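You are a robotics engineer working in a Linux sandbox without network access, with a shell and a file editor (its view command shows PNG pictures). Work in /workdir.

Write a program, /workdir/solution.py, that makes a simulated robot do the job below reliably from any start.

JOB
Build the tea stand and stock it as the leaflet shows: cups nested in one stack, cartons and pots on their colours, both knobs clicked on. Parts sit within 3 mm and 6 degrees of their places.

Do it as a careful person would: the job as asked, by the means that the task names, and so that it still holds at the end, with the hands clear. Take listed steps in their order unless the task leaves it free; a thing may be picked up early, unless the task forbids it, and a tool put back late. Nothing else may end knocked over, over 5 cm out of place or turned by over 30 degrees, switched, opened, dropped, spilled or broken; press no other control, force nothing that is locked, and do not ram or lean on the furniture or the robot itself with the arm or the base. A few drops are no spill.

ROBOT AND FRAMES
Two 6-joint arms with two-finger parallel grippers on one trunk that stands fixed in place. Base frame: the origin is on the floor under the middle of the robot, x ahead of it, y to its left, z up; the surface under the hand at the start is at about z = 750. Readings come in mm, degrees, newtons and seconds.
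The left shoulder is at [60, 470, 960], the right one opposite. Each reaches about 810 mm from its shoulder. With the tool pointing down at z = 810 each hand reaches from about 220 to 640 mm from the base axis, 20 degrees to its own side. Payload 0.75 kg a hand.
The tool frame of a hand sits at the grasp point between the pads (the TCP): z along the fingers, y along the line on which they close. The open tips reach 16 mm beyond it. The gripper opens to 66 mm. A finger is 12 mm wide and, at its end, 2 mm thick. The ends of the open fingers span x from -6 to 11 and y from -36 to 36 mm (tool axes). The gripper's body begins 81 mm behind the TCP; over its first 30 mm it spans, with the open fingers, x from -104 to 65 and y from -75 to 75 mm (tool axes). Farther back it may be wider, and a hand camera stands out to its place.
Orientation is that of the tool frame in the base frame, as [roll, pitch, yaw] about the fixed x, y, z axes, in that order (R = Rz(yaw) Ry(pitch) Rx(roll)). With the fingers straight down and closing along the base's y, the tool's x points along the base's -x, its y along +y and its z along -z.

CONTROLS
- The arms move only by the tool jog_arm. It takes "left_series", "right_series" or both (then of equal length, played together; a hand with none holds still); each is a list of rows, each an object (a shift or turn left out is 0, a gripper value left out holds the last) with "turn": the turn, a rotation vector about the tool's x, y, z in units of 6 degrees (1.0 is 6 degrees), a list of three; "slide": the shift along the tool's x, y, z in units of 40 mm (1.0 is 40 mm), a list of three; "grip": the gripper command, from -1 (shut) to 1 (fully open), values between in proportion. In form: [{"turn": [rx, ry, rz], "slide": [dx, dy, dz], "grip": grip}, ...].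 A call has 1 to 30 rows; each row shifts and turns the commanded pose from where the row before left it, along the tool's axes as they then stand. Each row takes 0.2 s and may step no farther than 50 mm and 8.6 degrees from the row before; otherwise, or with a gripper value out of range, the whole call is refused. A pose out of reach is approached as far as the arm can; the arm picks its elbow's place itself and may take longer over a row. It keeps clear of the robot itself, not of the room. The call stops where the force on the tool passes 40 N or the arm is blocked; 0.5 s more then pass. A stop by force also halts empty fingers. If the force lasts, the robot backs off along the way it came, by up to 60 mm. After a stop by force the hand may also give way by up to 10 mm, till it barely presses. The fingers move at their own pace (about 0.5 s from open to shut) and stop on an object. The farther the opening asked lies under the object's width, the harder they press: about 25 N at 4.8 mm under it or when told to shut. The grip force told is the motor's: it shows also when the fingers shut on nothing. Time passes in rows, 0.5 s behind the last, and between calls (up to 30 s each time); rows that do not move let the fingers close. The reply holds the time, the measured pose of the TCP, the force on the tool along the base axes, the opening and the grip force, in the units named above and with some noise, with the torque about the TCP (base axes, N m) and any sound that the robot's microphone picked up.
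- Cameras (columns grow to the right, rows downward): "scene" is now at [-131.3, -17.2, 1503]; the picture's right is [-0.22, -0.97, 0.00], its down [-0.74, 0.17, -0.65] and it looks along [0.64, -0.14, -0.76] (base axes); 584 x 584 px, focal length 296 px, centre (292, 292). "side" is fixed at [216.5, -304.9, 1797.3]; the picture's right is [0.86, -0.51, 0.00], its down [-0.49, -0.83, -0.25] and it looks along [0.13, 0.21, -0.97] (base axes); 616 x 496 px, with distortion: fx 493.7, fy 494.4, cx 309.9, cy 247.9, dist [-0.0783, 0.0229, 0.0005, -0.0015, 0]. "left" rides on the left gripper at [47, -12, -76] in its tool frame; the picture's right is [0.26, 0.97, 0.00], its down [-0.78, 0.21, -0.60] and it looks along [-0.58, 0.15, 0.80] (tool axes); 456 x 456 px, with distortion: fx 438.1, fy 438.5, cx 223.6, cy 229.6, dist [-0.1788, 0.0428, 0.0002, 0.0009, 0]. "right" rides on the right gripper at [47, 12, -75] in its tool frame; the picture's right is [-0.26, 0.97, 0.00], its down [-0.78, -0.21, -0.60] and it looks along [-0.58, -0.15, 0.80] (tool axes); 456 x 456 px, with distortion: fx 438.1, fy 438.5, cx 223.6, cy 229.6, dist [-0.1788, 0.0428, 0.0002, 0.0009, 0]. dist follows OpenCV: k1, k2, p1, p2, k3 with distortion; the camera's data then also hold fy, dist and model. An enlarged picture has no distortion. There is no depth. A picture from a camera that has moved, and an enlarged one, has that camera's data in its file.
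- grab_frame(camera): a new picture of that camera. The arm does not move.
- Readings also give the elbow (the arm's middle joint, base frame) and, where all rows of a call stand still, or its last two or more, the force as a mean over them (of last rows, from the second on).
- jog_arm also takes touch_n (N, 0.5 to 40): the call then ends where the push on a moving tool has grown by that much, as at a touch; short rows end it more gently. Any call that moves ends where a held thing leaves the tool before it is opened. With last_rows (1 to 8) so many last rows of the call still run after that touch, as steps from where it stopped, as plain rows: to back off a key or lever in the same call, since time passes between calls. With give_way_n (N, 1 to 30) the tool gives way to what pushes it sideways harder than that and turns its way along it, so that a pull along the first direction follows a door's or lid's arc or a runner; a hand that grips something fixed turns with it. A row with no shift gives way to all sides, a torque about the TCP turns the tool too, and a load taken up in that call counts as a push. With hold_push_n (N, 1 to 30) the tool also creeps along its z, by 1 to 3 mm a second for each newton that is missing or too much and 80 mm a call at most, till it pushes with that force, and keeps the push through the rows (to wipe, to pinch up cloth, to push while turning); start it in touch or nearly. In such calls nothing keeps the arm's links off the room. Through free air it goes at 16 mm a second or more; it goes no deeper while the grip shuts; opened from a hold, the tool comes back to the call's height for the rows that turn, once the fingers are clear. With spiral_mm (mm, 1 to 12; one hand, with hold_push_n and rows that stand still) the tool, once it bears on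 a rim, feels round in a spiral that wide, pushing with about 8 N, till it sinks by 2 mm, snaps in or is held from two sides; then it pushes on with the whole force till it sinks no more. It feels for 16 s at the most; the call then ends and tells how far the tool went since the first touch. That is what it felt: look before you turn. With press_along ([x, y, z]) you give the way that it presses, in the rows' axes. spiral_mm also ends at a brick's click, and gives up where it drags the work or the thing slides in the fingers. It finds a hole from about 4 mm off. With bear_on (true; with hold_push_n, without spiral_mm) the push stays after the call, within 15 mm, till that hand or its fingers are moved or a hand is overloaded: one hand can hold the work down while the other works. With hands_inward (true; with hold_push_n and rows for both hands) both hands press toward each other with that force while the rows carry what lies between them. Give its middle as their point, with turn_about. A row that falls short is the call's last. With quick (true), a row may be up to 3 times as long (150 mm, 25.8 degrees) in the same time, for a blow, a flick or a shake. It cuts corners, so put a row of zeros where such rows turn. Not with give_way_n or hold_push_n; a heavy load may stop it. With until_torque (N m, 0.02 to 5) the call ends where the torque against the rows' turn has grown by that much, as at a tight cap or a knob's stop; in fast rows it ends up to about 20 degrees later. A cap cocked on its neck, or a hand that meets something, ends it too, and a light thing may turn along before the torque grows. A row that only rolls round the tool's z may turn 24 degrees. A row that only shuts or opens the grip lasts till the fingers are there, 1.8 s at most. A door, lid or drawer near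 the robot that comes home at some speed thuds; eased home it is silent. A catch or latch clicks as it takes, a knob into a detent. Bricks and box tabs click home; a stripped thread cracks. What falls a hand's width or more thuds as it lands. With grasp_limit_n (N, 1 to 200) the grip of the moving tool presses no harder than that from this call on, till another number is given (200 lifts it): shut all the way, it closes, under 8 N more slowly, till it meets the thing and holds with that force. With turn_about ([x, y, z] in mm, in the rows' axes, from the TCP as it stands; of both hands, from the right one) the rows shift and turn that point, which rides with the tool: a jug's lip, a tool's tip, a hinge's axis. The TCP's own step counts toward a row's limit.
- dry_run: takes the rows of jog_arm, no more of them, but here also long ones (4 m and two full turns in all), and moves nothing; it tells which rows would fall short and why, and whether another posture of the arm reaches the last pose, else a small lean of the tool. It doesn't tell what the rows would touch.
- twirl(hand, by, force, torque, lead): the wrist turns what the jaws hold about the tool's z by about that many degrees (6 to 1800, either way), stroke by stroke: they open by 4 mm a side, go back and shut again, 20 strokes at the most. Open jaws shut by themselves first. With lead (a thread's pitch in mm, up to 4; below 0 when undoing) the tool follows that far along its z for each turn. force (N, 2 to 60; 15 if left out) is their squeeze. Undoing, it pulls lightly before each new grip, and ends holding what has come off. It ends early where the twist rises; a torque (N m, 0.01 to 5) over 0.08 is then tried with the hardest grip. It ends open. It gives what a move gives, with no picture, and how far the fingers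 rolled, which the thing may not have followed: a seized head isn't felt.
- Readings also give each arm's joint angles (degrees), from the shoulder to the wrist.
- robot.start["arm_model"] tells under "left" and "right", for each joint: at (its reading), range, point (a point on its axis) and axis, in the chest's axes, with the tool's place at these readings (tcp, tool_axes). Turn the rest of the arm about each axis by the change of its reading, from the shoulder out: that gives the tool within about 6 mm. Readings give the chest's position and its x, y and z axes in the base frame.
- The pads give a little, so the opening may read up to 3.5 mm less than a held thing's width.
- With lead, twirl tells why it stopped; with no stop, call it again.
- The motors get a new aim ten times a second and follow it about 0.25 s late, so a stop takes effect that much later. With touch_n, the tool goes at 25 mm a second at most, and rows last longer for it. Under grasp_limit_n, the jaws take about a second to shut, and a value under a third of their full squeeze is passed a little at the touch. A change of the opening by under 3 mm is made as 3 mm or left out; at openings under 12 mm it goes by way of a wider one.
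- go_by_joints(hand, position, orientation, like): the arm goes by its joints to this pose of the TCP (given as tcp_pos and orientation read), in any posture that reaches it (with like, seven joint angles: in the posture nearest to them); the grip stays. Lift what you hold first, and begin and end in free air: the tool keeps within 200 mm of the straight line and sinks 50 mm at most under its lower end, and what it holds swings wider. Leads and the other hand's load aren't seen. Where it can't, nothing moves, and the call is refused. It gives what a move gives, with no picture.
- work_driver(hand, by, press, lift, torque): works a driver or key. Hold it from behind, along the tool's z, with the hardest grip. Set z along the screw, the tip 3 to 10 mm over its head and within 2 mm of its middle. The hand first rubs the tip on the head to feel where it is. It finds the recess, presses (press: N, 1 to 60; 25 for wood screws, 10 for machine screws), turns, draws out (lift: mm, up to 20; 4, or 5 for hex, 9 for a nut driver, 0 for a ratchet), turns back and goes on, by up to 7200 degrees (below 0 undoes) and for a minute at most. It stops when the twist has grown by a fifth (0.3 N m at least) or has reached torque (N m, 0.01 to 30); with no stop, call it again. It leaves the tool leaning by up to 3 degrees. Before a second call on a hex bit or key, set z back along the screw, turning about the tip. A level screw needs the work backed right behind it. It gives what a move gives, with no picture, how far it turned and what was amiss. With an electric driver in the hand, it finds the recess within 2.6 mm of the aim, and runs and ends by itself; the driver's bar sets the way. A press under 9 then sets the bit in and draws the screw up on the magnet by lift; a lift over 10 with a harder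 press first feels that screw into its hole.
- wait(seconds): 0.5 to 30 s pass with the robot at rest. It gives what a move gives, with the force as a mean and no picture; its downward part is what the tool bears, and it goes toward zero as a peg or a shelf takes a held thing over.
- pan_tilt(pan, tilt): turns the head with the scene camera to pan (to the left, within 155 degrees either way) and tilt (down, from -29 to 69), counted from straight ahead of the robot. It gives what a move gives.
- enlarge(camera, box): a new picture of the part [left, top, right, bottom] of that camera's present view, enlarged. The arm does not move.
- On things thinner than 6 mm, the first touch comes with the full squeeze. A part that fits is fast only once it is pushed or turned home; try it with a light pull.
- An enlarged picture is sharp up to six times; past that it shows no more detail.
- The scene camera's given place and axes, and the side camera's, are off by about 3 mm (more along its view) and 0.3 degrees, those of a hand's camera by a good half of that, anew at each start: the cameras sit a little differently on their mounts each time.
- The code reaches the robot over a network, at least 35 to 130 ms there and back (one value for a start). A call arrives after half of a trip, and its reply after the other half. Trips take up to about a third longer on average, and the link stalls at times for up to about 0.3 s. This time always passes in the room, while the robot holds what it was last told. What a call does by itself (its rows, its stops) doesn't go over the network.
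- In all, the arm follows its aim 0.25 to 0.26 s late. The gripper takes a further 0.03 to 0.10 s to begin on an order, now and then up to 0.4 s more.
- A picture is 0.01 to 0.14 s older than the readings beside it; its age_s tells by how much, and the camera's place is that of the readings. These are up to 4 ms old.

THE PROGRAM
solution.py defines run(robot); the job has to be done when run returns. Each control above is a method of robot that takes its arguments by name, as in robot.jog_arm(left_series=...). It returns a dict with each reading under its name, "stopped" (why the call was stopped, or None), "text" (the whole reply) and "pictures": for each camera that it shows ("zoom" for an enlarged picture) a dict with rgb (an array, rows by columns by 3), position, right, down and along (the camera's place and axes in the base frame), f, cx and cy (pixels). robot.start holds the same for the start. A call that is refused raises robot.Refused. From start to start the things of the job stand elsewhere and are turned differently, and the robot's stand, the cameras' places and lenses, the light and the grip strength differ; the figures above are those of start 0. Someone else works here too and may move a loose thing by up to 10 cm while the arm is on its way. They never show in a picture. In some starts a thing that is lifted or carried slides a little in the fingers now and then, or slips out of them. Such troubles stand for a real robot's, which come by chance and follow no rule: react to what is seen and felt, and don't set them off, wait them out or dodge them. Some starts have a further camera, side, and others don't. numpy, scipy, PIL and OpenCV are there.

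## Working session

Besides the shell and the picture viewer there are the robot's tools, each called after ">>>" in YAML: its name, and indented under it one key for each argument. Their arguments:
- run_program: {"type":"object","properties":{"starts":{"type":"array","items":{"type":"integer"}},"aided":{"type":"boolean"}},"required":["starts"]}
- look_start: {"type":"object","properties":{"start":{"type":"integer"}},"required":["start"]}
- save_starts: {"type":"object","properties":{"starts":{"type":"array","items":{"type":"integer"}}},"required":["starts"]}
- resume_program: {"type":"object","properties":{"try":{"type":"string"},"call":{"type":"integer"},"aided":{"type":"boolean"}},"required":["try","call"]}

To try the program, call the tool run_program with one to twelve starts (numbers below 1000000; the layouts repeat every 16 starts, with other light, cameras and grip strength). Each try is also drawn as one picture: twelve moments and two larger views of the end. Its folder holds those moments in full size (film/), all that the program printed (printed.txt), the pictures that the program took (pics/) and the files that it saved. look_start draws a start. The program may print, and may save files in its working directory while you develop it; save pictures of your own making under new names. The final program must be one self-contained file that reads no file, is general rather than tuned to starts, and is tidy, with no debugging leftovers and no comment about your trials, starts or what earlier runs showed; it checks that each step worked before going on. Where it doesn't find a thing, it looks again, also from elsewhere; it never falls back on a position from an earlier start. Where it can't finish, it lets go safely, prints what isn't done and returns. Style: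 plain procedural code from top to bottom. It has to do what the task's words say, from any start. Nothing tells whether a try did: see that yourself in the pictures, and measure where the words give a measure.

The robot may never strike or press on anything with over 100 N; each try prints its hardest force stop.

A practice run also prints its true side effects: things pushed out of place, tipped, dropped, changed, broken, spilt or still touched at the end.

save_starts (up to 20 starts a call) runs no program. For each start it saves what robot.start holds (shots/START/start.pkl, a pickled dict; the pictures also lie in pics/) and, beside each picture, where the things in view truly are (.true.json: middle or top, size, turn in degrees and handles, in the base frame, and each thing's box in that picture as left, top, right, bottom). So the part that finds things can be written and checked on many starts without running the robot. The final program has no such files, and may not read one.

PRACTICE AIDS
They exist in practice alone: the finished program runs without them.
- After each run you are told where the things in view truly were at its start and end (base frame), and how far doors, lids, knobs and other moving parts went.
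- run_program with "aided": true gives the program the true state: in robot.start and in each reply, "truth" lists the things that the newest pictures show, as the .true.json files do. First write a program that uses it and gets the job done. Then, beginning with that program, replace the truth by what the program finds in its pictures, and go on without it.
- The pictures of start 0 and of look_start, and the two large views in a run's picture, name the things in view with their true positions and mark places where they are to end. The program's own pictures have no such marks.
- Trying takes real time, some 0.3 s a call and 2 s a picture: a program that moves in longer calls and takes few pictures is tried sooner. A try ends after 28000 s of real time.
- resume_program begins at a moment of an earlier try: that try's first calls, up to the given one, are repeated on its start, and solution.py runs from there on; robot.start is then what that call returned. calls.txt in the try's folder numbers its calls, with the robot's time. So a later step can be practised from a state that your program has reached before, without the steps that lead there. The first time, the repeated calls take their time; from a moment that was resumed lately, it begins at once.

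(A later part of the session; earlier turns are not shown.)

```bash
cd /workdir; ls src; wc -l src/*.py; cat src/00_head.py src/10_geometry.py src/20_parts.py
```

```text
00_head.py
10_geometry.py
20_parts.py
30_vision.py
40_arm.py
45_path.py
50_look.py
60_plan.py
70_handle.py
80_job.py
base0.py
e1.py
e10.py
e11.py
e12.py
e13.py
e14.py
e15.py
e16.py
e17.py
e18.py
e19.py
e2.py
e3.py
e4.py
e5.py
e6.py
e7.py
e8.py
e9.py
wrap.py
    39 src/00_head.py
   217 src/10_geometry.py
   116 src/20_parts.py
   316 src/30_vision.py
   150 src/40_arm.py
   131 src/45_path.py
   294 src/50_look.py
   152 src/60_plan.py
   303 src/70_handle.py
   242 src/80_job.py
    58 src/base0.py
    40 src/e1.py
    17 src/e10.py
    20 src/e11.py
    39 src/e12.py
    19 src/e13.py
    33 src/e14.py
    14 src/e15.py
    23 src/e16.py
    15 src/e17.py
    23 src/e18.py
    13 src/e19.py
    47 src/e2.py
    29 src/e3.py
    15 src/e4.py
    37 src/e5.py
    21 src/e6.py
    31 src/e7.py
    23 src/e8.py
    24 src/e9.py
   118 src/wrap.py
  2619 total
"""Builds the tea stand of the leaflet and stocks it."""
import itertools

import cv2
import numpy as np
from numpy.linalg import norm
from scipy.spatial import ConvexHull

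EDGE_STEP = 1.5          # mm between the points that stand for an edge
ROUND_EDGE = 500         # edges numbered from here on are outlines of round faces
DARK = 6.0               # added to pixel values before their logarithm is taken
SHADE = 0.65             # the share of a change in brightness that is put down to light and shade
SEEN = 0.3               # the share of its edges by which a thing counts as seen
CELL = 4                 # pixels along the side of a cell in the search for things
UP = np.array([0.0, 0.0, 1.0])
SAG = 3.0                # mm that the tool hangs below its aim
TOOL_PLAY = np.array([0.35, 0.35, 0.35, 0.1, 0.1, 0.1])       # what the arm's model leaves unexplained
LOW_JOINTS = np.array([-160, -85, 19, -165, 14, -166])
HIGH_JOINTS = np.array([160, 78, 150, 165, 120, 166])
RELIEF_CORNER, RELIEF_PITCH, RELIEF_CELLS = np.array([100.0, -800.0]), 1.5, (600, 1068)
MARGINS = np.array([1.5, 4.5, 9.0, 18.0])
SAFE_HEIGHT = 25.0       # mm that the hand and its load keep above all things on their way
PAD = np.array([2.5, 0.0, 8.0])                        # the middle of the pads' ends, in the tool's axes
HOVER = 26.0             # mm above the first touch from which the hand comes down
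SLACK_UP, SLACK_DOWN = -8.0, 4.5       # mm that the tool stays above its aim after rising and after sinking
DRAG = 3.4               # N that friction adds to the upward force on a sinking tool, till that is measured
FRICTION = np.array([0, 1.0, 0.85, 0, 0.25, 0])       # degrees that a joint's aim turns back before the joint follows
AGILITY = np.array([0.002, 0.1, 0.002, 1, 1, 1])      # how readily each joint takes on a fine correction
PECKS = ((0, 0), (0, 0), (0, 0.9), (0.9, -0.5), (-0.9, -0.5), (0, -1.7), (1.5, 0.9), (-1.5, 0.9))       # mm aside, try by try
STIFFNESS = np.array([80, 80, 80, 10, 10, 10])       # N m for each radian by which a joint is off its aim
EDGE_PLAY = {"black": 0.5, "white": 0.2, "cup": 0.25, "knob": 0.2, "green": 0.2, "red": 0.2, "yellow": 0.2}     # mm; else 0.1
SURVEY_LOOKS = (((250, -120, 400), (80, 0, 20)), ((100, -260, 350), (40, -70, 20)), ((330, -60, 420), (260, -30, 0)))

STATE = {"covariance": np.zeros((0, 0)), "snaps": 0}     # also the robot, its last reply and the scene camera
FRAMES = []                                  # every pose that is estimated
ARMS = {}
THINGS = {}


# ---------------------------------------------------------------- poses (4 x 4 matrices; mm and degrees)

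def pose(position=(0, 0, 0), rotation=None):
    T = np.eye(4)
    T[:3, 3] = position
    if rotation is not None:
        T[:3, :3] = rotation
    return T


def turn(vector):
    """Rotation matrix of a rotation vector."""
    return cv2.Rodrigues(np.radians(np.asarray(vector, float)))[0]


def turn_vector(R):
    sine = np.array([R[2, 1] - R[1, 2], R[0, 2] - R[2, 0], R[1, 0] - R[0, 1]]) / 2
    size, cosine = norm(sine), (np.trace(R) - 1) / 2
    if size < 1e-4:
        return np.degrees(sine if cosine > 0 else cv2.Rodrigues(np.ascontiguousarray(R))[0].ravel())
    return np.degrees(sine / size * np.arctan2(size, cosine))


def step(change):
    """Pose of six numbers: a shift and a rotation vector."""
    return pose(change[:3], turn(change[3:]))


def difference(A, B):
    """The six numbers that lead from pose A to pose B, in A's axes."""
    D = inverse(A) @ B
    return np.r_[D[:3, 3], turn_vector(D[:3, :3])]


def inverse(T):
    return pose(-T[:3, :3].T @ T[:3, 3], T[:3, :3].T)


def apply(T, points):
    return np.asarray(points, float) @ T[:3, :3].T + T[:3, 3]


def flat(x, y, z, yaw=0.0):
    return pose((x, y, z), turn((0, 0, yaw)))


def shifted(T, by):
    return pose(T[:3, 3] + by, T[:3, :3])


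def unit(v):
    v = np.asarray(v, float)
    return v / np.maximum(norm(v, axis=-1, keepdims=True), 1e-12)


def yaw_of(T):
    return np.degrees(np.arctan2(T[1, 0], T[0, 0]))


def tilt_of(T):
    return np.degrees(np.arccos(np.clip(T[2, 2], -1, 1)))


def nearest_rotation(axes):
    u, _, v = np.linalg.svd(np.array(axes, float).T)
    return u @ v


def tool_pose(position, along, x_toward):
    z = unit(along)
    x = unit(np.asarray(x_toward, float) - z * np.dot(x_toward, z))
    return pose(position, np.c_[x, np.cross(z, x), z])


# ---------------------------------------------------------------- convex solids, from which all shapes are made

def hull(corners, colour=None, lines=(), holes=()):
    """A convex solid. One without a colour only hides what is behind it."""
    corners = np.asarray(corners, float)
    planes = np.unique(np.round(ConvexHull(corners).equations, 5), axis=0)
    return dict(normals=planes[:, :3], offsets=-planes[:, 3], cone=None, corners=corners,
                colour=colour, shading=0.38, lines=list(lines), rings=[], holes=list(holes))


def prism(outline, y0, y1, colour=None, holes=()):
    """A convex outline in x and z, drawn out along y."""
    front, back = ([(x, y, z) for x, z in outline] for y in (y0, y1))
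    lines = list(zip(front, back)) + [(side[i - 1], side[i]) for side in (front, back) for i in range(len(side))]
    return hull(front + back, colour, lines, holes)


def block(x, y, z, colour=None, holes=()):
    return prism([(x[0], z[0]), (x[1], z[0]), (x[1], z[1]), (x[0], z[1])], y[0], y[1], colour, holes)


def drum(x, y, z, radii, colour=None, holes=(), shading=0.38):
    """An upright cylinder or cone, with one radius for each of its two heights."""
    slope = (radii[1] - radii[0]) / (z[1] - z[0])
    corners = [(x + r * np.cos(a), y + r * np.sin(a), h) for r, h in zip(radii, z) for a in np.arange(12) * np.pi / 6]
    return dict(normals=np.array([[0, 0, -1.0], [0, 0, 1.0]]), offsets=np.array([-z[0], z[1]], float),
                cone=(x, y, radii[0] - slope * z[0], slope), corners=np.array(corners), colour=colour, shading=shading,
                lines=[], rings=[(x, y, h, r) for h, r in zip(z, radii)], holes=list(holes))


def shape(solids):
    """Several solids as one body, with points along all their edges."""
    points, tangents, edges = [np.zeros((0, 3))], [np.zeros((0, 3))], [np.zeros(0, int)]
    for piece in [p for s in solids for p in [s] + s["holes"] if p["colour"] is not None]:
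        for a, b in piece["lines"]:
            span = np.subtract(b, a)
            count = int(norm(span) / EDGE_STEP)
            if count > 1:
                points.append(a + np.outer((np.arange(count) + 0.5) / count, span))
                tangents.append(np.tile(unit(span), (count, 1)))
                edges.append(np.full(count, len(edges)))
        for x, y, z, r in piece["rings"]:
            a = np.linspace(0, 2 * np.pi, 4 * int(np.pi * r / EDGE_STEP / 2), endpoint=False)
            points.append(np.c_[x + r * np.cos(a), y + r * np.sin(a), z + 0 * a])
            tangents.append(np.c_[-np.sin(a), np.cos(a), 0 * a])
            edges.append(np.full(len(a), len(edges)))
    corners = np.vstack([s["corners"] for s in solids])
    low, high = corners.min(0), corners.max(0)
    return dict(solids=solids, points=np.vstack(points), tangents=np.vstack(tangents), edges=np.concatenate(edges),
                corners=corners, low=low, high=high, middle=(low + high) / 2, radius=norm(high - low) / 2 + 2)


def crossing(solid, origin, rays):
    """Where rays enter and leave a convex solid, and by which faces (-1: the round one)."""
    rate = solid["normals"] @ rays.T
    rate[rate == 0] = 1e-12
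    t = (solid["offsets"] - solid["normals"] @ origin)[:, None] / rate
    entering, leaving = np.where(rate < 0, t, -np.inf), np.where(rate > 0, t, np.inf)
    face_in, face_out = entering.argmax(0), leaving.argmin(0)
    t_in, t_out = entering.max(0), leaving.min(0)
    if solid["cone"]:
        x, y, radius, slope = solid["cone"]
        start = np.array([origin[0] - x, origin[1] - y, radius + slope * origin[2]])
        way, sign = rays * (1, 1, slope), np.array([1, 1, -1])
        a, b, c = way ** 2 @ sign + 1e-12, way @ (start * sign), start ** 2 @ sign
        root = np.sqrt(np.maximum(b * b - a * c, 0))
        first, second = (-b - root) / a, (-b + root) / a
        first = np.where((a < 0) & (way[:, 2] < 0), -np.inf, np.where(b * b < a * c, np.inf, first))
        second = np.where((a < 0) & (way[:, 2] > 0), np.inf, second)
        face_in, face_out = np.where(first > t_in, -1, face_in), np.where(second < t_out, -1, face_out)
        t_in, t_out = np.maximum(t_in, first), np.minimum(t_out, second)
    return t_in, t_out, face_in, face_out


def face_normals(solid, faces, points):
    normals = solid["normals"][faces]
    if solid["cone"]:
        x, y, _, slope = solid["cone"]
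        around = unit(np.c_[unit(points[:, :2] - (x, y)), np.full(len(points), -slope)])
        normals = np.where(faces[:, None] < 0, around, normals)
    return normals


def cast(bodies, origin, rays):
    """Distance, body and expected log colour that each unit ray meets. Bodies are (shape, pose) pairs."""
    depth, owner = np.full(len(rays), 1e5), np.full(len(rays), -1)
    colour = np.full((len(rays), 3), np.nan)
    for index, (body, T) in enumerate(bodies):
        centre = apply(T, body["middle"]) - origin
        near = np.flatnonzero(centre @ centre - (rays @ centre) ** 2 < body["radius"] ** 2)
        if not len(near):
            continue
        start, ways = (origin - T[:3, 3]) @ T[:3, :3], rays[near] @ T[:3, :3]
        for solid in body["solids"]:
            t, t_out, face, _ = crossing(solid, start, ways)
            hit = np.flatnonzero((t < t_out) & (t > 0) & (t < depth[near]))
            if not len(hit):
                continue
            t, t_out, way = t[hit], t_out[hit], ways[hit]
            normal = face_normals(solid, face[hit], start + t[:, None] * way)
            paint = np.tile(np.array(solid["colour"] or (np.nan,) * 3, float), (len(hit), 1))
            for hole in solid["holes"]:
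                h_in, h_out, _, h_face = crossing(hole, start, way)
                inside = np.flatnonzero((h_in < t + 0.02) & (t < h_out))
                if len(inside):
                    t[inside] = h_out[inside]
                    normal[inside] = -face_normals(hole, h_face[inside], start + t[inside, None] * way[inside])
                    paint[inside] = hole["colour"] or np.nan
            seen = (t < t_out - 0.02) & (t < depth[near[hit]])
            where = near[hit[seen]]
            depth[where], owner[where] = t[seen], index
            colour[where] = np.log(paint[seen] * (1 + solid["shading"] * (normal[seen] @ T[2, :3] - 1))[:, None] + DARK)
    return depth, owner, colour


def distance_to(body, T, points):
    """How far the points are from a body, at least; below zero inside. Holes count as filled."""
    local = (points - T[:3, 3]) @ T[:3, :3]
    best = np.full(len(points), np.inf)
    for solid in body["solids"]:
        beyond = (solid["normals"] @ local.T - solid["offsets"][:, None]).max(0)
        if solid["cone"]:
            x, y, radius, slope = solid["cone"]
            beyond = np.maximum(beyond, np.hypot(local[:, 0] - x, local[:, 1] - y) - radius - slope * local[:, 2])
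        best = np.minimum(best, beyond)
    return best



def skin(body, pitch=6.0):
    """Points all over the surface of a body, by which it is tested against others."""
    if "skin" not in body:
        points = []
        for solid in body["solids"]:
            for a, b, c in solid["corners"][ConvexHull(solid["corners"]).simplices]:
                count = int(max(norm(b - a), norm(c - a), norm(c - b)) / (0.6 * pitch)) + 1
                u, v = np.array(np.triu_indices(count + 1)) / count
                points.append(a + np.outer(u, b - a) + np.outer(1 - v, c - a))
        points = np.vstack(points)
        first = np.unique(np.round(points / pitch), axis=0, return_index=True)[1]
        body["skin"] = np.vstack([body["corners"], points[first]])
    return body["skin"]

# ---------------------------------------------------------------- the kit (origin at the foot, x along the long side)

WALNUT, BIRCH, TEAL, OAK = (74, 51, 35), (106, 90, 58), (38, 59, 60), (101, 93, 69)
GROOVE, RECESS, CUP_BROWN, CUP_WHITE, FINGER_GREY = (32, 20, 12), (53, 37, 26), (54, 38, 23), (135, 135, 128), (17, 17, 18)
PAINT = {"green": (37, 82, 47), "red": (98, 38, 33), "yellow": (127, 105, 29), "white": (120, 122, 120), "black": (22, 25, 27)}
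TRAY_Z, TABLE_Z = 755.0, 750.0
DECK, GROOVE_DEPTH, RECESS_DEPTH = 26.0, 8.0, 8.0
WALL_Y, DIVIDER_X, PANEL_X, CUP_X = 42.0, 45.0, 135.0, -90.0
CUP_PITCH = 13.3
CARTONS, POTS, PLATES = ("green", "red", "yellow"), ("white", "black"), ("divider", "panel")
POCKET_X = {"green": -27.0, "red": 0.0, "yellow": 27.0, "white": 69.6, "black": 110.6}


def base_shape():
    floor = DECK - RECESS_DEPTH
    holes = [block((-150.5, 150.5), (y - 3.25, y + 3.25), (DECK - GROOVE_DEPTH, DECK), GROOVE) for y in (-WALL_Y, WALL_Y)]
    holes.append(drum(CUP_X, 0, (floor, DECK), (24.75, 24.75), RECESS))
    marks = []
    for colour, x in POCKET_X.items():
        if colour in POTS:
            holes.append(drum(x, 0, (floor, DECK), (17.75, 17.75), RECESS))
        else:
            holes.append(block((x - 11.75, x + 11.75), (-28.75, 28.75), (floor, DECK), RECESS))
        radius = 12 if colour in POTS else 9
        marks.append(drum(x, 0, (floor, floor + 0.3), (radius, radius), PAINT[colour]))
    return shape([block((-160, 160), (-60, 60), (12, DECK), WALNUT, holes), block((-158, 158), (-56, 56), (0, 12))] + marks)


def wall_shape():
    ends = [-150] + [x + side * 3.3 for x in (-PANEL_X, -DIVIDER_X, DIVIDER_X, PANEL_X) for side in (-1, 1)] + [150]
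    teeth = [prism([(a, 36), (b, 36), (b, 54), (b - 2, 56), (a + 2, 56), (a, 54)], -3, 3, BIRCH)
             for a, b in zip(ends[::2], ends[1::2])]
    return shape([block((-150, 150), (-3, 3), (0, 36), BIRCH)] + teeth)


def cross_plate(half_outline, more=()):
    """A plate with two slots from below, which straddle the long walls."""
    outline = half_outline + [(-x, z) for x, z in half_outline[::-1]]
    ends = [-58, -WALL_Y - 3.3, -WALL_Y + 3.3, WALL_Y - 3.3, WALL_Y + 3.3, 58]
    legs = [prism([(a + 1.5, 0), (b - 1.5, 0), (b, 1.5), (b, 24.5), (a, 24.5), (a, 1.5)], -3, 3, BIRCH)
            for a, b in zip(ends[::2], ends[1::2])]
    return shape([prism([(-58, 24.5), (58, 24.5)] + outline, -3, 3, BIRCH)] + legs + list(more))


def tray_shape():
    """The tray with its holders, the table and the leaflet, seen from where the base lies when it is delivered."""
    solids = [block((-368, 368), (-185, 125), (-5, 0), TEAL), block((-650, 650), (-215, 520), (-30, -5), OAK)]
    solids += [block((x - 8, x + 8), (y - 8.5, y + 8.5), (0, 10)) for x in (-110, 110) for y in (-93, -146)]
    solids += [block((x - 9.5, x + 9.5), (21, 81), (0, 12)) for x in (205, 245, 285, 325)]
    solids += [block((x - 4, x + 4), (88, 118), (0, 16)) for x in (-90, 90)]
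    solids += [block((x - 4, x + 4), (-190, 130), (-5, 5)) for x in (-368, 368)]
    solids += [block((-372, 372), (y - 4, y + 4), (-5, 5)) for y in (-186, 126)]
    solids.append(hull([(x, y, z) for x in (-245, 195) for y, z in ((195, -5), (400, -5), (335, 265))]))
    for solid in solids:
        solid["lines"] = []
    return shape(solids)


SHAPES = {
    "base": base_shape(),
    "wall": wall_shape(),
    "tray": tray_shape(),
    "divider": cross_plate([(58, 60), (52, 66)]),
    "panel": cross_plate([(58, 60), (20, 131), (14, 135)], [drum(0, 0, (135, 157), (3, 3), WALNUT)]),
    "rail": shape([block((-155, 155), (-12, 12), (0, 10), WALNUT,
                         [drum(x, 0, (0, 10), (4, 4), GROOVE) for x in (-PANEL_X, PANEL_X)])]),
    "cup": shape([drum(0, 0, (0, 60), (22.5, 29.6), CUP_BROWN, [drum(0, 0, (4, 60), (22.5, 28.9))]),
                  drum(0, 0, (60, 61.8), (30.7, 30.7), CUP_WHITE, [drum(0, 0, (60, 61.8), (28.9, 28.9))], shading=0)]),
    "knob": shape([drum(0, 0, (0, 15.5), (9.9, 9.9), PAINT["red"]), drum(0, 0, (15.5, 20), (9.9, 7), PAINT["red"], shading=0.75)]),
}
for name in CARTONS:
    SHAPES[name] = shape([block((-28, 28), (-11, 11), (0, 78), PAINT[name])])
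for name in POTS:
    radius = 16.6 if name == "black" else 17       # the black one mirrors its surroundings along its outline
    SHAPES[name] = shape([drum(0, 0, (0, 70), (radius, radius), PAINT[name], [drum(0, 0, (3, 70), (15.3, 15.3))]),
                          drum(0, 0, (70, 100), (13.5, 16))])
for name, body in SHAPES.items():
    body["round"] = name in ("cup", "knob") + POTS
    body["height"] = 70 if name in POTS else body["high"][2]
    body["colours"] = [solid["colour"] for solid in body["solids"] if solid["colour"]]
SHAPES["black"]["colours"] += [(22, 33, 33), (62, 50, 32)]       # the tray mirrored in it, and its stirrers

# Each part by name, with its kind and, if it comes in a holder, its place on the tray.
PARTS = [("base", "base", None), ("near wall", "wall", flat(0, -145.7, 0)), ("far wall", "wall", flat(0, -92.8, 0)),
         ("first divider", "divider", flat(205.5, 51.1, 0, 90)), ("second divider", "divider", flat(245.5, 51.1, 0, 90)),
         ("first panel", "panel", flat(285.5, 51.1, 0, 90)), ("second panel", "panel", flat(325.5, 51.1, 0, 90)),
         ("rail", "rail", flat(0, 103, 16))]
PARTS += [(colour + " carton", colour, None) for colour in CARTONS]
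PARTS += [("cup %d" % number, "cup", None) for number in range(1, 6)]
PARTS += [(colour + " pot", colour, None) for colour in POTS]
PARTS += [("knob %d" % number, "knob", None) for number in (1, 2)]


def finger_shape(side):
    """A finger, from its inner face at the tip. Only the edges that the hand's camera sees are marked."""
    def section(z, x, y):
        return [(a, side * b, z) for a in x for b in y]

    tip, waist = section(15.27, (-1.67, 8.08), (0, 2.5)), section(-20.7, (-14.47, 15.42), (3.53, 17.68))
    lines = [(tip[0], waist[0]), (tip[3], waist[3]), (tip[0], tip[2])]
    return shape([hull(tip + waist, FINGER_GREY, lines),
                  hull(waist + section(-60, (-28, 29), (5, 30)) + section(-75, (-20, 20), (5, 28)))])


def palm_shape(side):
    """The gripper behind its fingers, with the cameras on it and the wrist."""
    rail = [(x, y, z) for z in (-72, -103) for sx in (-1, 1) for sy in (-1, 1) for x, y in ((33 * sx, 45 * sy), (20 * sx, 76 * sy))]
    return shape([hull(rail), block((33, 68), sorted((-side * 2, -side * 22)), (-100, -74)),
                  block((-107, -33), (-26, 26), (-140, -92)), block((-33, 33), (-33, 33), (-225, -103))])


FINGER_SHAPES = [finger_shape(side) for side in (1, -1)]
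FOREARM = shape([block((-25, 25), (-48, 48), (-70, 22)), block((-26, 26), (-30, 30), (-320, -70))])
UPPER_ARM = shape([block((-70, 35), (-55, 55), (-40, 330))])
```

```bash
cd /workdir; cat src/60_plan.py
```

```text
# ---------------------------------------------------------------- grasps
# A spot is where the middle of the pads lies on a thing: x, y, z, the turn and the roll of the line on which the
# fingers close, the width that they meet, and how little that hold is liked.

def spots_of(kind):
    if kind == "wall":
        return [(x, 0, 42, 0, 0, 6, (x / 70) ** 2) for x in (0, -22, 22, -68, 68, -95, 95, -115, 115)]
    if kind == "divider":
        return [(x, 0, z, 0, 0, 6, (x / 70) ** 2 + cost) for x in (0, -16, 16, -32, 32, -45, 45) for z, cost in ((50, 0), (57, 0.5))]
    if kind == "panel":
        places = ((0, 118), (12, 116), (23, 98), (34, 78), (44, 58))
        return [(side * x, 0, z, 0, 0, 6, (x / 70) ** 2) for x, z in places for side in (1, -1) if x or side > 0]
    if kind == "rail":
        holds = ((0, 10.5, 0), (-11, 8, 0.4), (11, 8, 0.4), (-22, 7, 1), (22, 7, 1), (-30, 7, 1.8), (30, 7, 1.8))
        return [(side * x, 0, z, 0, roll, 24 + abs(roll) / 15, (x / 45) ** 2 + cost) for roll, z, cost in holds
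                for x in (0, 20, 40, 55, 70, 110, 125, 140) for side in (1, -1) if x or side > 0]
    if kind in CARTONS:
        spots = [(0, y, z, 90, 0, 56, abs(y) / 15 + cost) for y in (0, -4, 4) for z, cost in ((63, 0), (69, 0.3), (73, 1))]
        return spots + [(x, 0, 63, 0, 0, 22, (x / 30) ** 2) for x in (0, -14, 14)]
    if kind in POTS:
        return [(0, 0, 56, 0, 0, 34, 0), (0, 0, 63, 0, 0, 34, 0.4)]
    if kind == "cup":       # pinched by its wall, so that it stays round
        return [(0, side * 29, 58.5, 0, -side * 6.8, 2, 0) for side in (1, -1)]
    return [(0, 0, 13, 0, 0, 20, 0)]


def grasps_of(kind):
    """All poses of the tool, in a thing's axes, that take it with the palm clear of it."""
    body = SHAPES[kind]
    if "grasps" not in body:
        body["grasps"] = []
        palms = np.vstack([skin(arm["palm"]["shape"])[::3] for arm in ARMS.values()])
        for (x, y, z, yaw, roll, width, cost), lean in itertools.product(spots_of(kind), np.arange(-67.5, 68, 7.5)):
            T = flat(x, y, z, yaw) @ pose(rotation=turn((roll, 0, 0)) @ turn((0, lean + 180, 0))) @ pose(-PAD)
            if distance_to(body, np.eye(4), apply(T, palms)).min() > 8:
                depth = body["high"][2] - apply(T, finger_points(width))[:, 2].min()
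                opening, release = (20, 18) if kind == "cup" else (min(width + (12 if roll else 18), 66), min(width + 10, 66))
                body["grasps"].append(dict(T=T, roll=roll, width=width, opening=opening, release=release, depth=depth,
                                           cost=cost + (lean / (40 if kind == "cup" else 77.5)) ** 2))
    return body["grasps"]


def twins(thing, T):
    """The poses in which a thing looks the same as in T."""
    return np.array([T @ flat(0, 0, 0, yaw) for yaw in range(0, 360, 15 if thing["shape"]["round"] else 180)])


# ---------------------------------------------------------------- choosing arms and grasps
# A site is one end of a transfer for one arm: it knows the tool's poses for each grasp and each twin of the thing's pose.

def entry_height(thing, T, land):
    """How far above its place a thing is clear of all that stands near."""
    return 10 - min(height_over(land, apply(T, skin(thing["shape"])))[2], 0)


def site(arm, thing, T, land, grasps, taking):
    places = twins(thing, T)
    poses = places[None] @ np.array([grasp["T"] for grasp in grasps])[:, None]
    if not taking:      # a rolled hand's lower finger meets the table before the thing does
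        poses[..., 2, 3] += [[abs(grasp["roll"]) / 2] for grasp in grasps]
    above = poses.copy()
    above[..., 2, 3] += HOVER + (np.array([[grasp["depth"]] for grasp in grasps]) if taking else entry_height(thing, T, land) - 10)
    q = joints_for(arm, poses)
    bounds = strain(arm, q) + strain(arm, joints_for(arm, above)) + 0.2 * (q[..., 3] / 150) ** 2 + 0.2 * (q[..., 5] / 150) ** 2
    for failed in thing["failed"] if taking else ():
        bounds += 1.5 * np.exp(5 * (np.einsum("gtij,ij->gt", poses[..., :3, :3], failed) - 3))
    return dict(arm=arm, land=land, grasps=grasps, places=places, poses=poses, q=q, bounds=bounds, taking=taking, rated={})


def rate(end, index):
    """The cost of a grasp at a site, with the room that it leaves, and the twin pose for which that holds."""
    if index not in end["rated"]:
        grasp, best = end["grasps"][index], (np.inf, None)
        fingers = finger_points(grasp["opening"] if end["taking"] else grasp["release"])
        for twin in np.argsort(end["bounds"][index]):
            if end["bounds"][index, twin] >= best[0]:
                break
            finger_room = room(end["land"], apply(end["poses"][index, twin], fingers))
            arm_room = room(end["land"], arm_points(end["arm"], end["q"][index, twin])) if finger_room > 1 else 0
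            if arm_room > 4:
                cost = end["bounds"][index, twin] + 3 / finger_room + 12 / arm_room - 15 / MARGINS[-1]
                best = min(best, (cost, end["places"][twin]), key=lambda item: item[0])
        end["rated"][index] = best
    return end["rated"][index]


def best_grasps(ends, count=1, limit=np.inf):
    """The best grasps that serve at all these sites, as (cost, index) pairs."""
    grasps = ends[0]["grasps"]
    bounds = np.array([grasp["cost"] for grasp in grasps]) + sum(end["bounds"].min(1) for end in ends)
    found = []
    for index in np.argsort(bounds):
        if bounds[index] >= (found[-1][0] if len(found) == count else limit):
            break
        cost = grasps[index]["cost"]
        for end in ends:
            cost = cost + rate(end, index)[0] if cost < limit else np.inf
        if cost < limit:
            found = sorted(found + [(cost, index)])[:count]
    return found


def transfer(cost, source, target, index):
    return dict(cost=cost, arm=source["arm"], grasp=source["grasps"][index], start=rate(source, index)[1], end=rate(target, index)[1])


def free_places(thing, land):
    """Poses on the tray or the table in which a thing would stand well apart from all others."""
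    tray, places = where(THINGS["tray"]), []
    if thing["kind"] in PLATES:
        holders = [tray @ flat(x, y, 0) for x in (-110, 110) for y in (-145.7, -92.8)]
        return [T for T in holders if height_over(land, apply(T, skin(thing["shape"])))[2] > -10.5]
    foot = skin(thing["shape"])[skin(thing["shape"])[:, 2] < 12]
    for x, y, yaw in itertools.product(range(-540, 541, 45), range(-160, 121, 40), (0,) if thing["shape"]["round"] else range(0, 180, 30)):
        local = flat(x, y, 0 if abs(x) < 372 else TABLE_Z - TRAY_Z, yaw)
        points = apply(local, foot)
        if abs(points[:, 0]).max() < 600 and points[:, 1].min() > -205 and height_over(land, apply(tray, points))[-1] > -1:
            places.append(tray @ local)
    return places


def plan_relay(thing, sources, targets, land):
    """The first of two transfers, by way of a free place, or None."""
    firsts, seconds = ([(end, best_grasps([end], 14)) for end in ends] for ends in (sources, targets))
    found = []
    for T in free_places(thing, land):
        halves = [[(end, [index for _, index in good], np.array([cost for cost, _ in good]),
                    site(end["arm"], thing, T, land, [end["grasps"][index] for _, index in good], not end["taking"]))
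                   for end, good in ends if good] for ends in (firsts, seconds)]
        if all(halves):
            found.append((sum(min((costs + stop["bounds"].min(1)).min() for _, _, costs, stop in half) for half in halves), halves))
    best = dict(cost=np.inf)
    for bound, halves in sorted(found, key=lambda item: item[0])[:40]:
        if bound < best["cost"]:
            first, second = (min(((cost + rate(stop, k)[0], end, indices[k], rate(stop, k)[1]) for end, indices, costs, stop in half
                                  for k, cost in enumerate(costs)), key=lambda item: item[0]) for half in halves)
            if first[0] + second[0] < best["cost"]:
                _, end, index, place = first
                best = dict(cost=first[0] + second[0], arm=end["arm"], grasp=end["grasps"][index], start=rate(end, index)[1], end=place)
    return best if "arm" in best else None


def sites_for(thing, goal):
    land, grasps = relief(without=thing), grasps_of(thing["kind"])
    return land, *([site(arm, thing, T, land, grasps, T is not goal) for arm in ARMS.values()] for T in (where(thing), goal))


def plan_direct(sources, targets):
    found = [transfer(cost, *ends, index) for ends in zip(sources, targets) for cost, index in best_grasps(ends)]
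    return min(found, key=lambda plan: plan["cost"], default=None)
```

```bash
cd /workdir; cat src/70_handle.py
```

```text
# ---------------------------------------------------------------- fine moves
# The joints' friction is steady only while they keep turning one way. So the tool comes down to its goal without
# ever rising, and the light wrist makes up for what it strays to the side.

def views_of(arm, points):
    """Enlarged views of the points by the scene camera and the resting hand, and the view of this hand."""
    cameras = ["scene"] + ([other(arm)["name"]] if other(arm)["resting"] else [])
    views = [take(camera, points) for camera in cameras] + [take(arm["name"])]
    if base_in_doubt(views):
        find_base()
    return views


def look(arm, points):
    return observe(views_of(arm, points))


def vertical(arm, height):
    """The turns of the joints that raise or lower the tool, with what their friction first takes up."""
    tool = where(arm["tool"])
    sunk = np.clip((slack(arm) - SLACK_UP) / (SLACK_DOWN - SLACK_UP), 0, 1)
    way = np.clip(joints_toward(arm, shifted(tool, np.sign(height) * UP)) / 0.04, -1, 1)
    backlash = sunk if height > 0 else max(0.8 - sunk, 0)
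    return joints_toward(arm, shifted(tool, height * UP)) + backlash * FRICTION * way


def leverage(arm, point):
    """How far a point of the tool moves, in world axes, for a degree of each joint."""
    gear = arm["flange"]["gear"]
    return where(arm["tool"])[:3, :3] @ (gear[:3] + np.radians(np.cross(gear[3:].T, point)).T)


def sideways(arm, point, shift, yaw):
    """The turns of the joints, those of the wrist above all, that shift a point of the tool and turn it about the vertical."""
    tool, gear = where(arm["tool"]), arm["flange"]["gear"]
    fine = shift * min(1, 2.5 / max(norm(shift), 1e-6))
    J = np.vstack([leverage(arm, point), tool[2, :3] @ gear[3:]])
    return AGILITY * (J.T @ np.linalg.solve(J * AGILITY @ J.T, np.r_[fine, yaw])) + joints_toward(arm, shifted(tool, shift - fine))


def align(arm, goal, tolerance):
    """Turns the tool as in the goal and brings it over the goal, at its present height."""
    for _ in range(4):
        tool = where(arm["tool"])
        over = shifted(goal, (tool[2, 3] - goal[2, 3]) * UP)
        miss = difference(tool, over)
        if norm(miss[3:]) < tolerance and norm(miss[:3]) < 2.5:
            break
        turn_joints(arm, joints_toward(arm, over))


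def descend(arm, point, goal, least=3.0, most=30.0, press=5.0, leeway=0.0, exact=np.inf):
    """Lowers the tool in ever smaller steps till a point of it is as in the goal pose, and as exactly as asked.

    Returns False where it comes to bear on something."""
    last, waits = None, 0
    for _ in range(45):
        tool = where(arm["tool"])
        error = apply(goal, point) - apply(tool, point)
        aside = error * (1, 1, 0) * max(0, 1 - leeway / max(norm(error[:2]), 1e-6))
        down = error[2] < -0.6
        if not down and norm(aside) < exact + 0.06 * waits:
            return True
        waits += not down
        yaw = turn_vector(goal[:3, :3] @ tool[:3, :3].T)[2]
        drop = max(error[2], min(-least, 0.45 * error[2]), -most) if down else 0
        shift = (0.55 if drop < -5 else 0.75) * aside + (0 if last is None else 0.2 * (aside - last))
        by = sideways(arm, point, shift, 0.5 * np.sign(yaw) * max(abs(yaw) - 0.08 - leeway / 2, 0))
        last = aside
        if turn_joints(arm, by + (vertical(arm, min(drop, -1.3)) if down else 0)) or push(arm) > press:
            return False
    return False


def rub(arm, point, goal):
    """Slides a point of the tool that bears lightly on a rim to and fro across its goal. Returns whether it sinks in."""
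    top, aim = apply(where(arm["tool"]), point)[2], arm["aim"]
    for _ in range(6):
        tool = where(arm["tool"])
        toward = unit((apply(goal, point) - apply(tool, point)) * (1, 1, 0))
        yaw = turn_vector(goal[:3, :3] @ tool[:3, :3].T)[2]
        ease = joints_toward(arm, shifted(tool, 0.5 * (push(arm) - 2.5) * UP))
        if turn_joints(arm, sideways(arm, point, 1.1 * toward, 0.5 * yaw) + ease):
            break
        if apply(where(arm["tool"]), point)[2] < top - 2:
            return True
    jog(arm, [aim])
    return False


def rise(arm, height):
    """Lifts the tool straight up by about that much, or as far as the arm reaches."""
    top = where(arm["tool"])[2, 3] + height
    for _ in range(4):
        lack = top - where(arm["tool"])[2, 3]
        if lack < 3:
            break
        by = joints_toward(arm, tool_at(arm, raised(arm, arm["q"], lack + max(push(arm), 0)))) + vertical(arm, 0.01)
        turn_joints(arm, by, 10)


def relax(arm):
    """Takes the push out of the arm, so that the hand does not sink."""
    if push(arm) > 1.3:
        turn_joints(arm, joints_toward(arm, shifted(where(arm["tool"]), (0.85 * push(arm) + 1.5) * UP)))


# ---------------------------------------------------------------- taking hold and letting go

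def holds(arm):
    return arm["held"] is not None and arm["opening"] > max(0.3 * arm["grasp"]["width"], arm["grasp"]["width"] - 8)


def attach(arm, thing, grasp):
    """Lets a thing ride with the hand that has shut on it, squared up between the pads."""
    T = inverse(where(arm["tool"])) @ where(thing)
    pad = apply(inverse(T), PAD)
    if not thing["shape"]["round"]:
        R = turn(np.degrees(np.cross(T[:3, :3] @ grasp["T"][:3, 1], (0, 1, 0)))) @ T[:3, :3]
        T = pose(PAD - R @ pad, R)
    T[1, 3] -= apply(T, apply(grasp["T"], PAD))[1]
    rolled = abs(grasp["roll"] * T[:3, 0])
    put(arm["grip"], where(arm["tool"]), arm["tool"], np.r_[0.8, 0.25 + 0.04 * norm(rolled), 0.8, (0.5, 1.0, 0.5) + 0.3 * rolled])
    put(thing, where(arm["tool"]) @ T, arm["grip"], np.full(6, 0.05))
    arm.update(held=thing, grasp=grasp)


def let_go(arm, carrier):
    """Opens the hand and takes it up."""
    thing, grasp = arm["held"], arm["grasp"]
    relax(arm)
    put(thing, where(thing), carrier, (0.8, 0.8, 0.8, 1, 1, 0.5))
    arm["held"] = None
    set_opening(arm, grasp["release"])
    rise(arm, grasp["depth"] + 15)


def loosen_touched(thing):
    """Allows for a thing having pushed the base, and the parts on it that it touches."""
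    base, points = THINGS["base"], apply(where(thing), skin(thing["shape"]))
    loosen(base, (1.5, 1.5, 0, 0, 0, 0.5))
    for near in known_things():
        if near["on"] is base and distance_to(near["shape"], where(near), points).min() < 4:
            loosen(near, (0.5, 0.5, 0.3, 0.7, 0.2 if near["kind"] in ("wall", "rail") else 0.7, 0.1))


def look_held(arm, place=None, touched=False):
    """Looks at what the hand holds, which may have slid and turned, and at its place. Returns whether it is seen in the hand."""
    thing, grip = arm["held"], arm["grip"]
    if not holds(arm):
        return False
    loosen(grip, (0.3, 0.1, 0.3, 0.2, 0.4, 0.2))
    if touched:
        loosen(grip, (0.7, 0.3, 0.7, 0.5, 1.5, 0.3))
        loosen_touched(thing)
    views = views_of(arm, np.vstack([surroundings(thing, where(f)) for f in (place or thing, thing)]))
    down = unit(-where(arm["tool"])[2, :3] * (1, 0, 1))
    rolled = arm["grasp"]["roll"] * (inverse(where(arm["tool"])) @ where(thing))[:3, 0]
    slips = [(slide, (0, pivot, 0)) for slide in (0, 5, 10, 15, -5) for pivot in (0, -7, 7)]
    slips += [(slide, share * rolled) for slide in (0, 4) for share in (0.5, 1) if rolled.any()]
    guesses = [pose(PAD + slide * down, turn(spin)) @ pose(-PAD) @ grip["T"] for slide, spin in slips]
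    share = observe_anew(views, thing, grip, guesses, (3, 0.4, 3, 1.5, 4, 0.7))
    if place:
        follow(place)
    return holds(arm) and share >= SEEN


def pick(arm, thing, plan):
    """Takes a thing from where it stands. Returns whether it is seen in the hand."""
    grasp = plan["grasp"]
    put(thing, plan["start"], thing["on"], (1.2, 1.2, 0.3, 0.3, 0.3, 0.1 if thing["shape"]["round"] else 1.2))
    arm["resting"] = False
    set_opening(arm, grasp["opening"])
    if not travel(arm, shifted(where(thing) @ grasp["T"], (grasp["depth"] + HOVER) * UP)):
        return False
    for height in (grasp["depth"] + 4, 0):
        groups = look(arm, surroundings(thing, where(thing)))
        thing["known"] = agreement(groups, thing)[0] > 0.4
        if forget_moved(groups) or not thing["known"]:
            rise(arm, 50)
            return False
        if height:
            align(arm, where(thing) @ grasp["T"], 1.0)
        if not descend(arm, PAD, shifted(where(thing) @ grasp["T"], height * UP), least=3 if height else 2, exact=1.0):
            rise(arm, grasp["depth"] + HOVER)
            return False
    set_opening(arm, 0)
    attach(arm, thing, grasp)
    if arm["opening"] > grasp["width"] + 1.2:
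        let_go(arm, plan["carrier"])
        return False
    rise(arm, 40)
    if thing["kind"] == "cup":
        loosen(arm["grip"], (1, 0.5, 1, 2, 1, 2))
    return look_held(arm)


# ---------------------------------------------------------------- putting things in their places
# A place is a frame with "gates": the heights above it at which the thing has to be exactly over it.

def hand_pose(arm, T):
    """The pose of the tool that brings what it holds to T."""
    return T @ inverse(where(arm["held"])) @ where(arm["tool"])


def foot_of(arm):
    """The foot of what the hand holds, in the tool's axes."""
    return (inverse(where(arm["tool"])) @ where(arm["held"]))[:3, 3]


def lower_held(arm, place, offset, **options):
    """Lowers the foot of what the hand holds to a point in the axes of its place."""
    return descend(arm, foot_of(arm), hand_pose(arm, where(place) @ pose(offset)), **options)


def height_in(thing, place):
    return where(thing)[2, 3] - where(place)[2, 3]


def follow(place):
    """Moves a place over the tops of the parts that carry it."""
    things = [below["thing"] for below in place["below"]]
    tops = [apply(inverse(where(place["on"])) @ where(thing), thing["shape"]["height"] * UP) for thing in things]
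    if tops:
        place["T"] = pose((*np.mean(tops, axis=0)[:2], place["T"][2, 3]), place["T"][:3, :3])
    if len(tops) == 2:
        x, y, _ = (tops[1] - tops[0]) @ place["T"][:3, :3]
        place["T"] = place["T"] @ flat(0, 0, 0, np.degrees(np.arctan(y / x)))


def lodged(thing, place):
    """Whether all of a thing's foot is so far down in its place that it stays there when it is let go."""
    corners = thing["shape"]["corners"]
    foot = apply(inverse(where(place)) @ where(thing), corners[corners[:, 2] < 0.1])
    return -5 < foot[:, 2].max() < place["lodge"] and norm(foot[:, :2].mean(0)) < place["lodge"]


def enter(arm, place, aside):
    """Lowers what the hand holds through the gates of its place till it is down or bears on something."""
    thing = arm["held"]
    for number, gate in enumerate(place["gates"]):
        leeway = 0.4 * number
        if height_in(thing, place) > gate + 15:
            if not lower_held(arm, place, (*aside, gate + 9), leeway=leeway) or not look_held(arm, place):
                return
        if height_in(thing, place) > gate - 4:
            lower_held(arm, place, (*aside, gate + 2.5), least=1.5, press=3, leeway=leeway, exact=0.6)
            if not (lower_held(arm, place, (*aside, gate - 4.5), least=1.5, most=2.5, press=2.5, leeway=leeway)
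                    or height_in(thing, place) < gate + 2 and rub(arm, foot_of(arm), hand_pose(arm, where(place) @ pose((*aside, 0))))):
                return
    if place["kind"] == "cup" and place["below"]:
        lower_held(arm, place, (0, 0, 8), least=2, most=12, press=2.5, exact=0.8)
    lower_held(arm, place, (0, 0, -1), least=2.5, most=6 if place["gates"] else 20, press=3.5, leeway=1.2)


def seat(arm, place):
    """Takes what the hand holds to its place. Returns whether it is seen to be down in it."""
    thing, first_gate = arm["held"], max(place["gates"], default=0)
    clear = max(entry_height(thing, where(place), relief()) - 10, first_gate)
    if not travel(arm, hand_pose(arm, shifted(where(place), (clear + HOVER) * UP))) or not look_held(arm, place):
        return False
    for aside in PECKS:
        if height_in(thing, place) > clear + 12:
            align(arm, hand_pose(arm, where(place)), 0.5)
            if clear > first_gate + 10:
                lower_held(arm, place, (0, 0, clear + 3), exact=1.0)
        enter(arm, place, aside)
        relax(arm)
        if not look_held(arm, place, True):
            return False
        if lodged(thing, place):
            return True
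        height, turned = height_in(thing, place), norm(difference(where(place), where(thing))[3:5])
        if place["kind"] in PLATES and height < first_gate - 6:
            continue        # drawn up out of their slots, it would take the walls along
        if place["kind"] == "wall" and height < first_gate - 1.5 and rub(arm, foot_of(arm), hand_pose(arm, where(place))):
            continue
        gate = min([gate for gate in place["gates"] if gate > height - 5], default=height)
        loosen_touched(thing)
        rise(arm, (gate + 9 if turned < 2 else clear + HOVER) - height)
        if not look_held(arm, place):
            return False
    return False


def tamp(arm, thing):
    """Pushes a knob that has just been let go down with the fingertips till it snaps on."""
    set_opening(arm, 0)
    look(arm, surroundings(thing, where(thing)))
    tool, points = where(arm["tool"]), finger_points(arm["opening"])
    heights = apply(tool, points)[:, 2]
    tip = np.mean(points[heights < heights.min() + 1.5], axis=0) * (1, 0, 1)
    on_top = shifted(tool, apply(where(thing), thing["shape"]["height"] * UP) - apply(tool, tip))
    if descend(arm, tip, shifted(on_top, 6 * UP), exact=1.0):
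        descend(arm, tip, shifted(on_top, -15 * UP), least=2, most=2.5, press=3, leeway=0.5)
        more, aim = -1.5 * np.degrees(np.degrees(leverage(arm, tip)[2] / 1000) / STIFFNESS), arm["aim"]
        snaps = sum(t["snapped"] for t in THINGS.values())
        for _ in range(7):
            if STATE["snaps"] > snaps or arm["force"] > 28 or turn_joints(arm, more):
                break
        jog(arm, [aim])
    loosen_touched(thing)
    rise(arm, 25)
```

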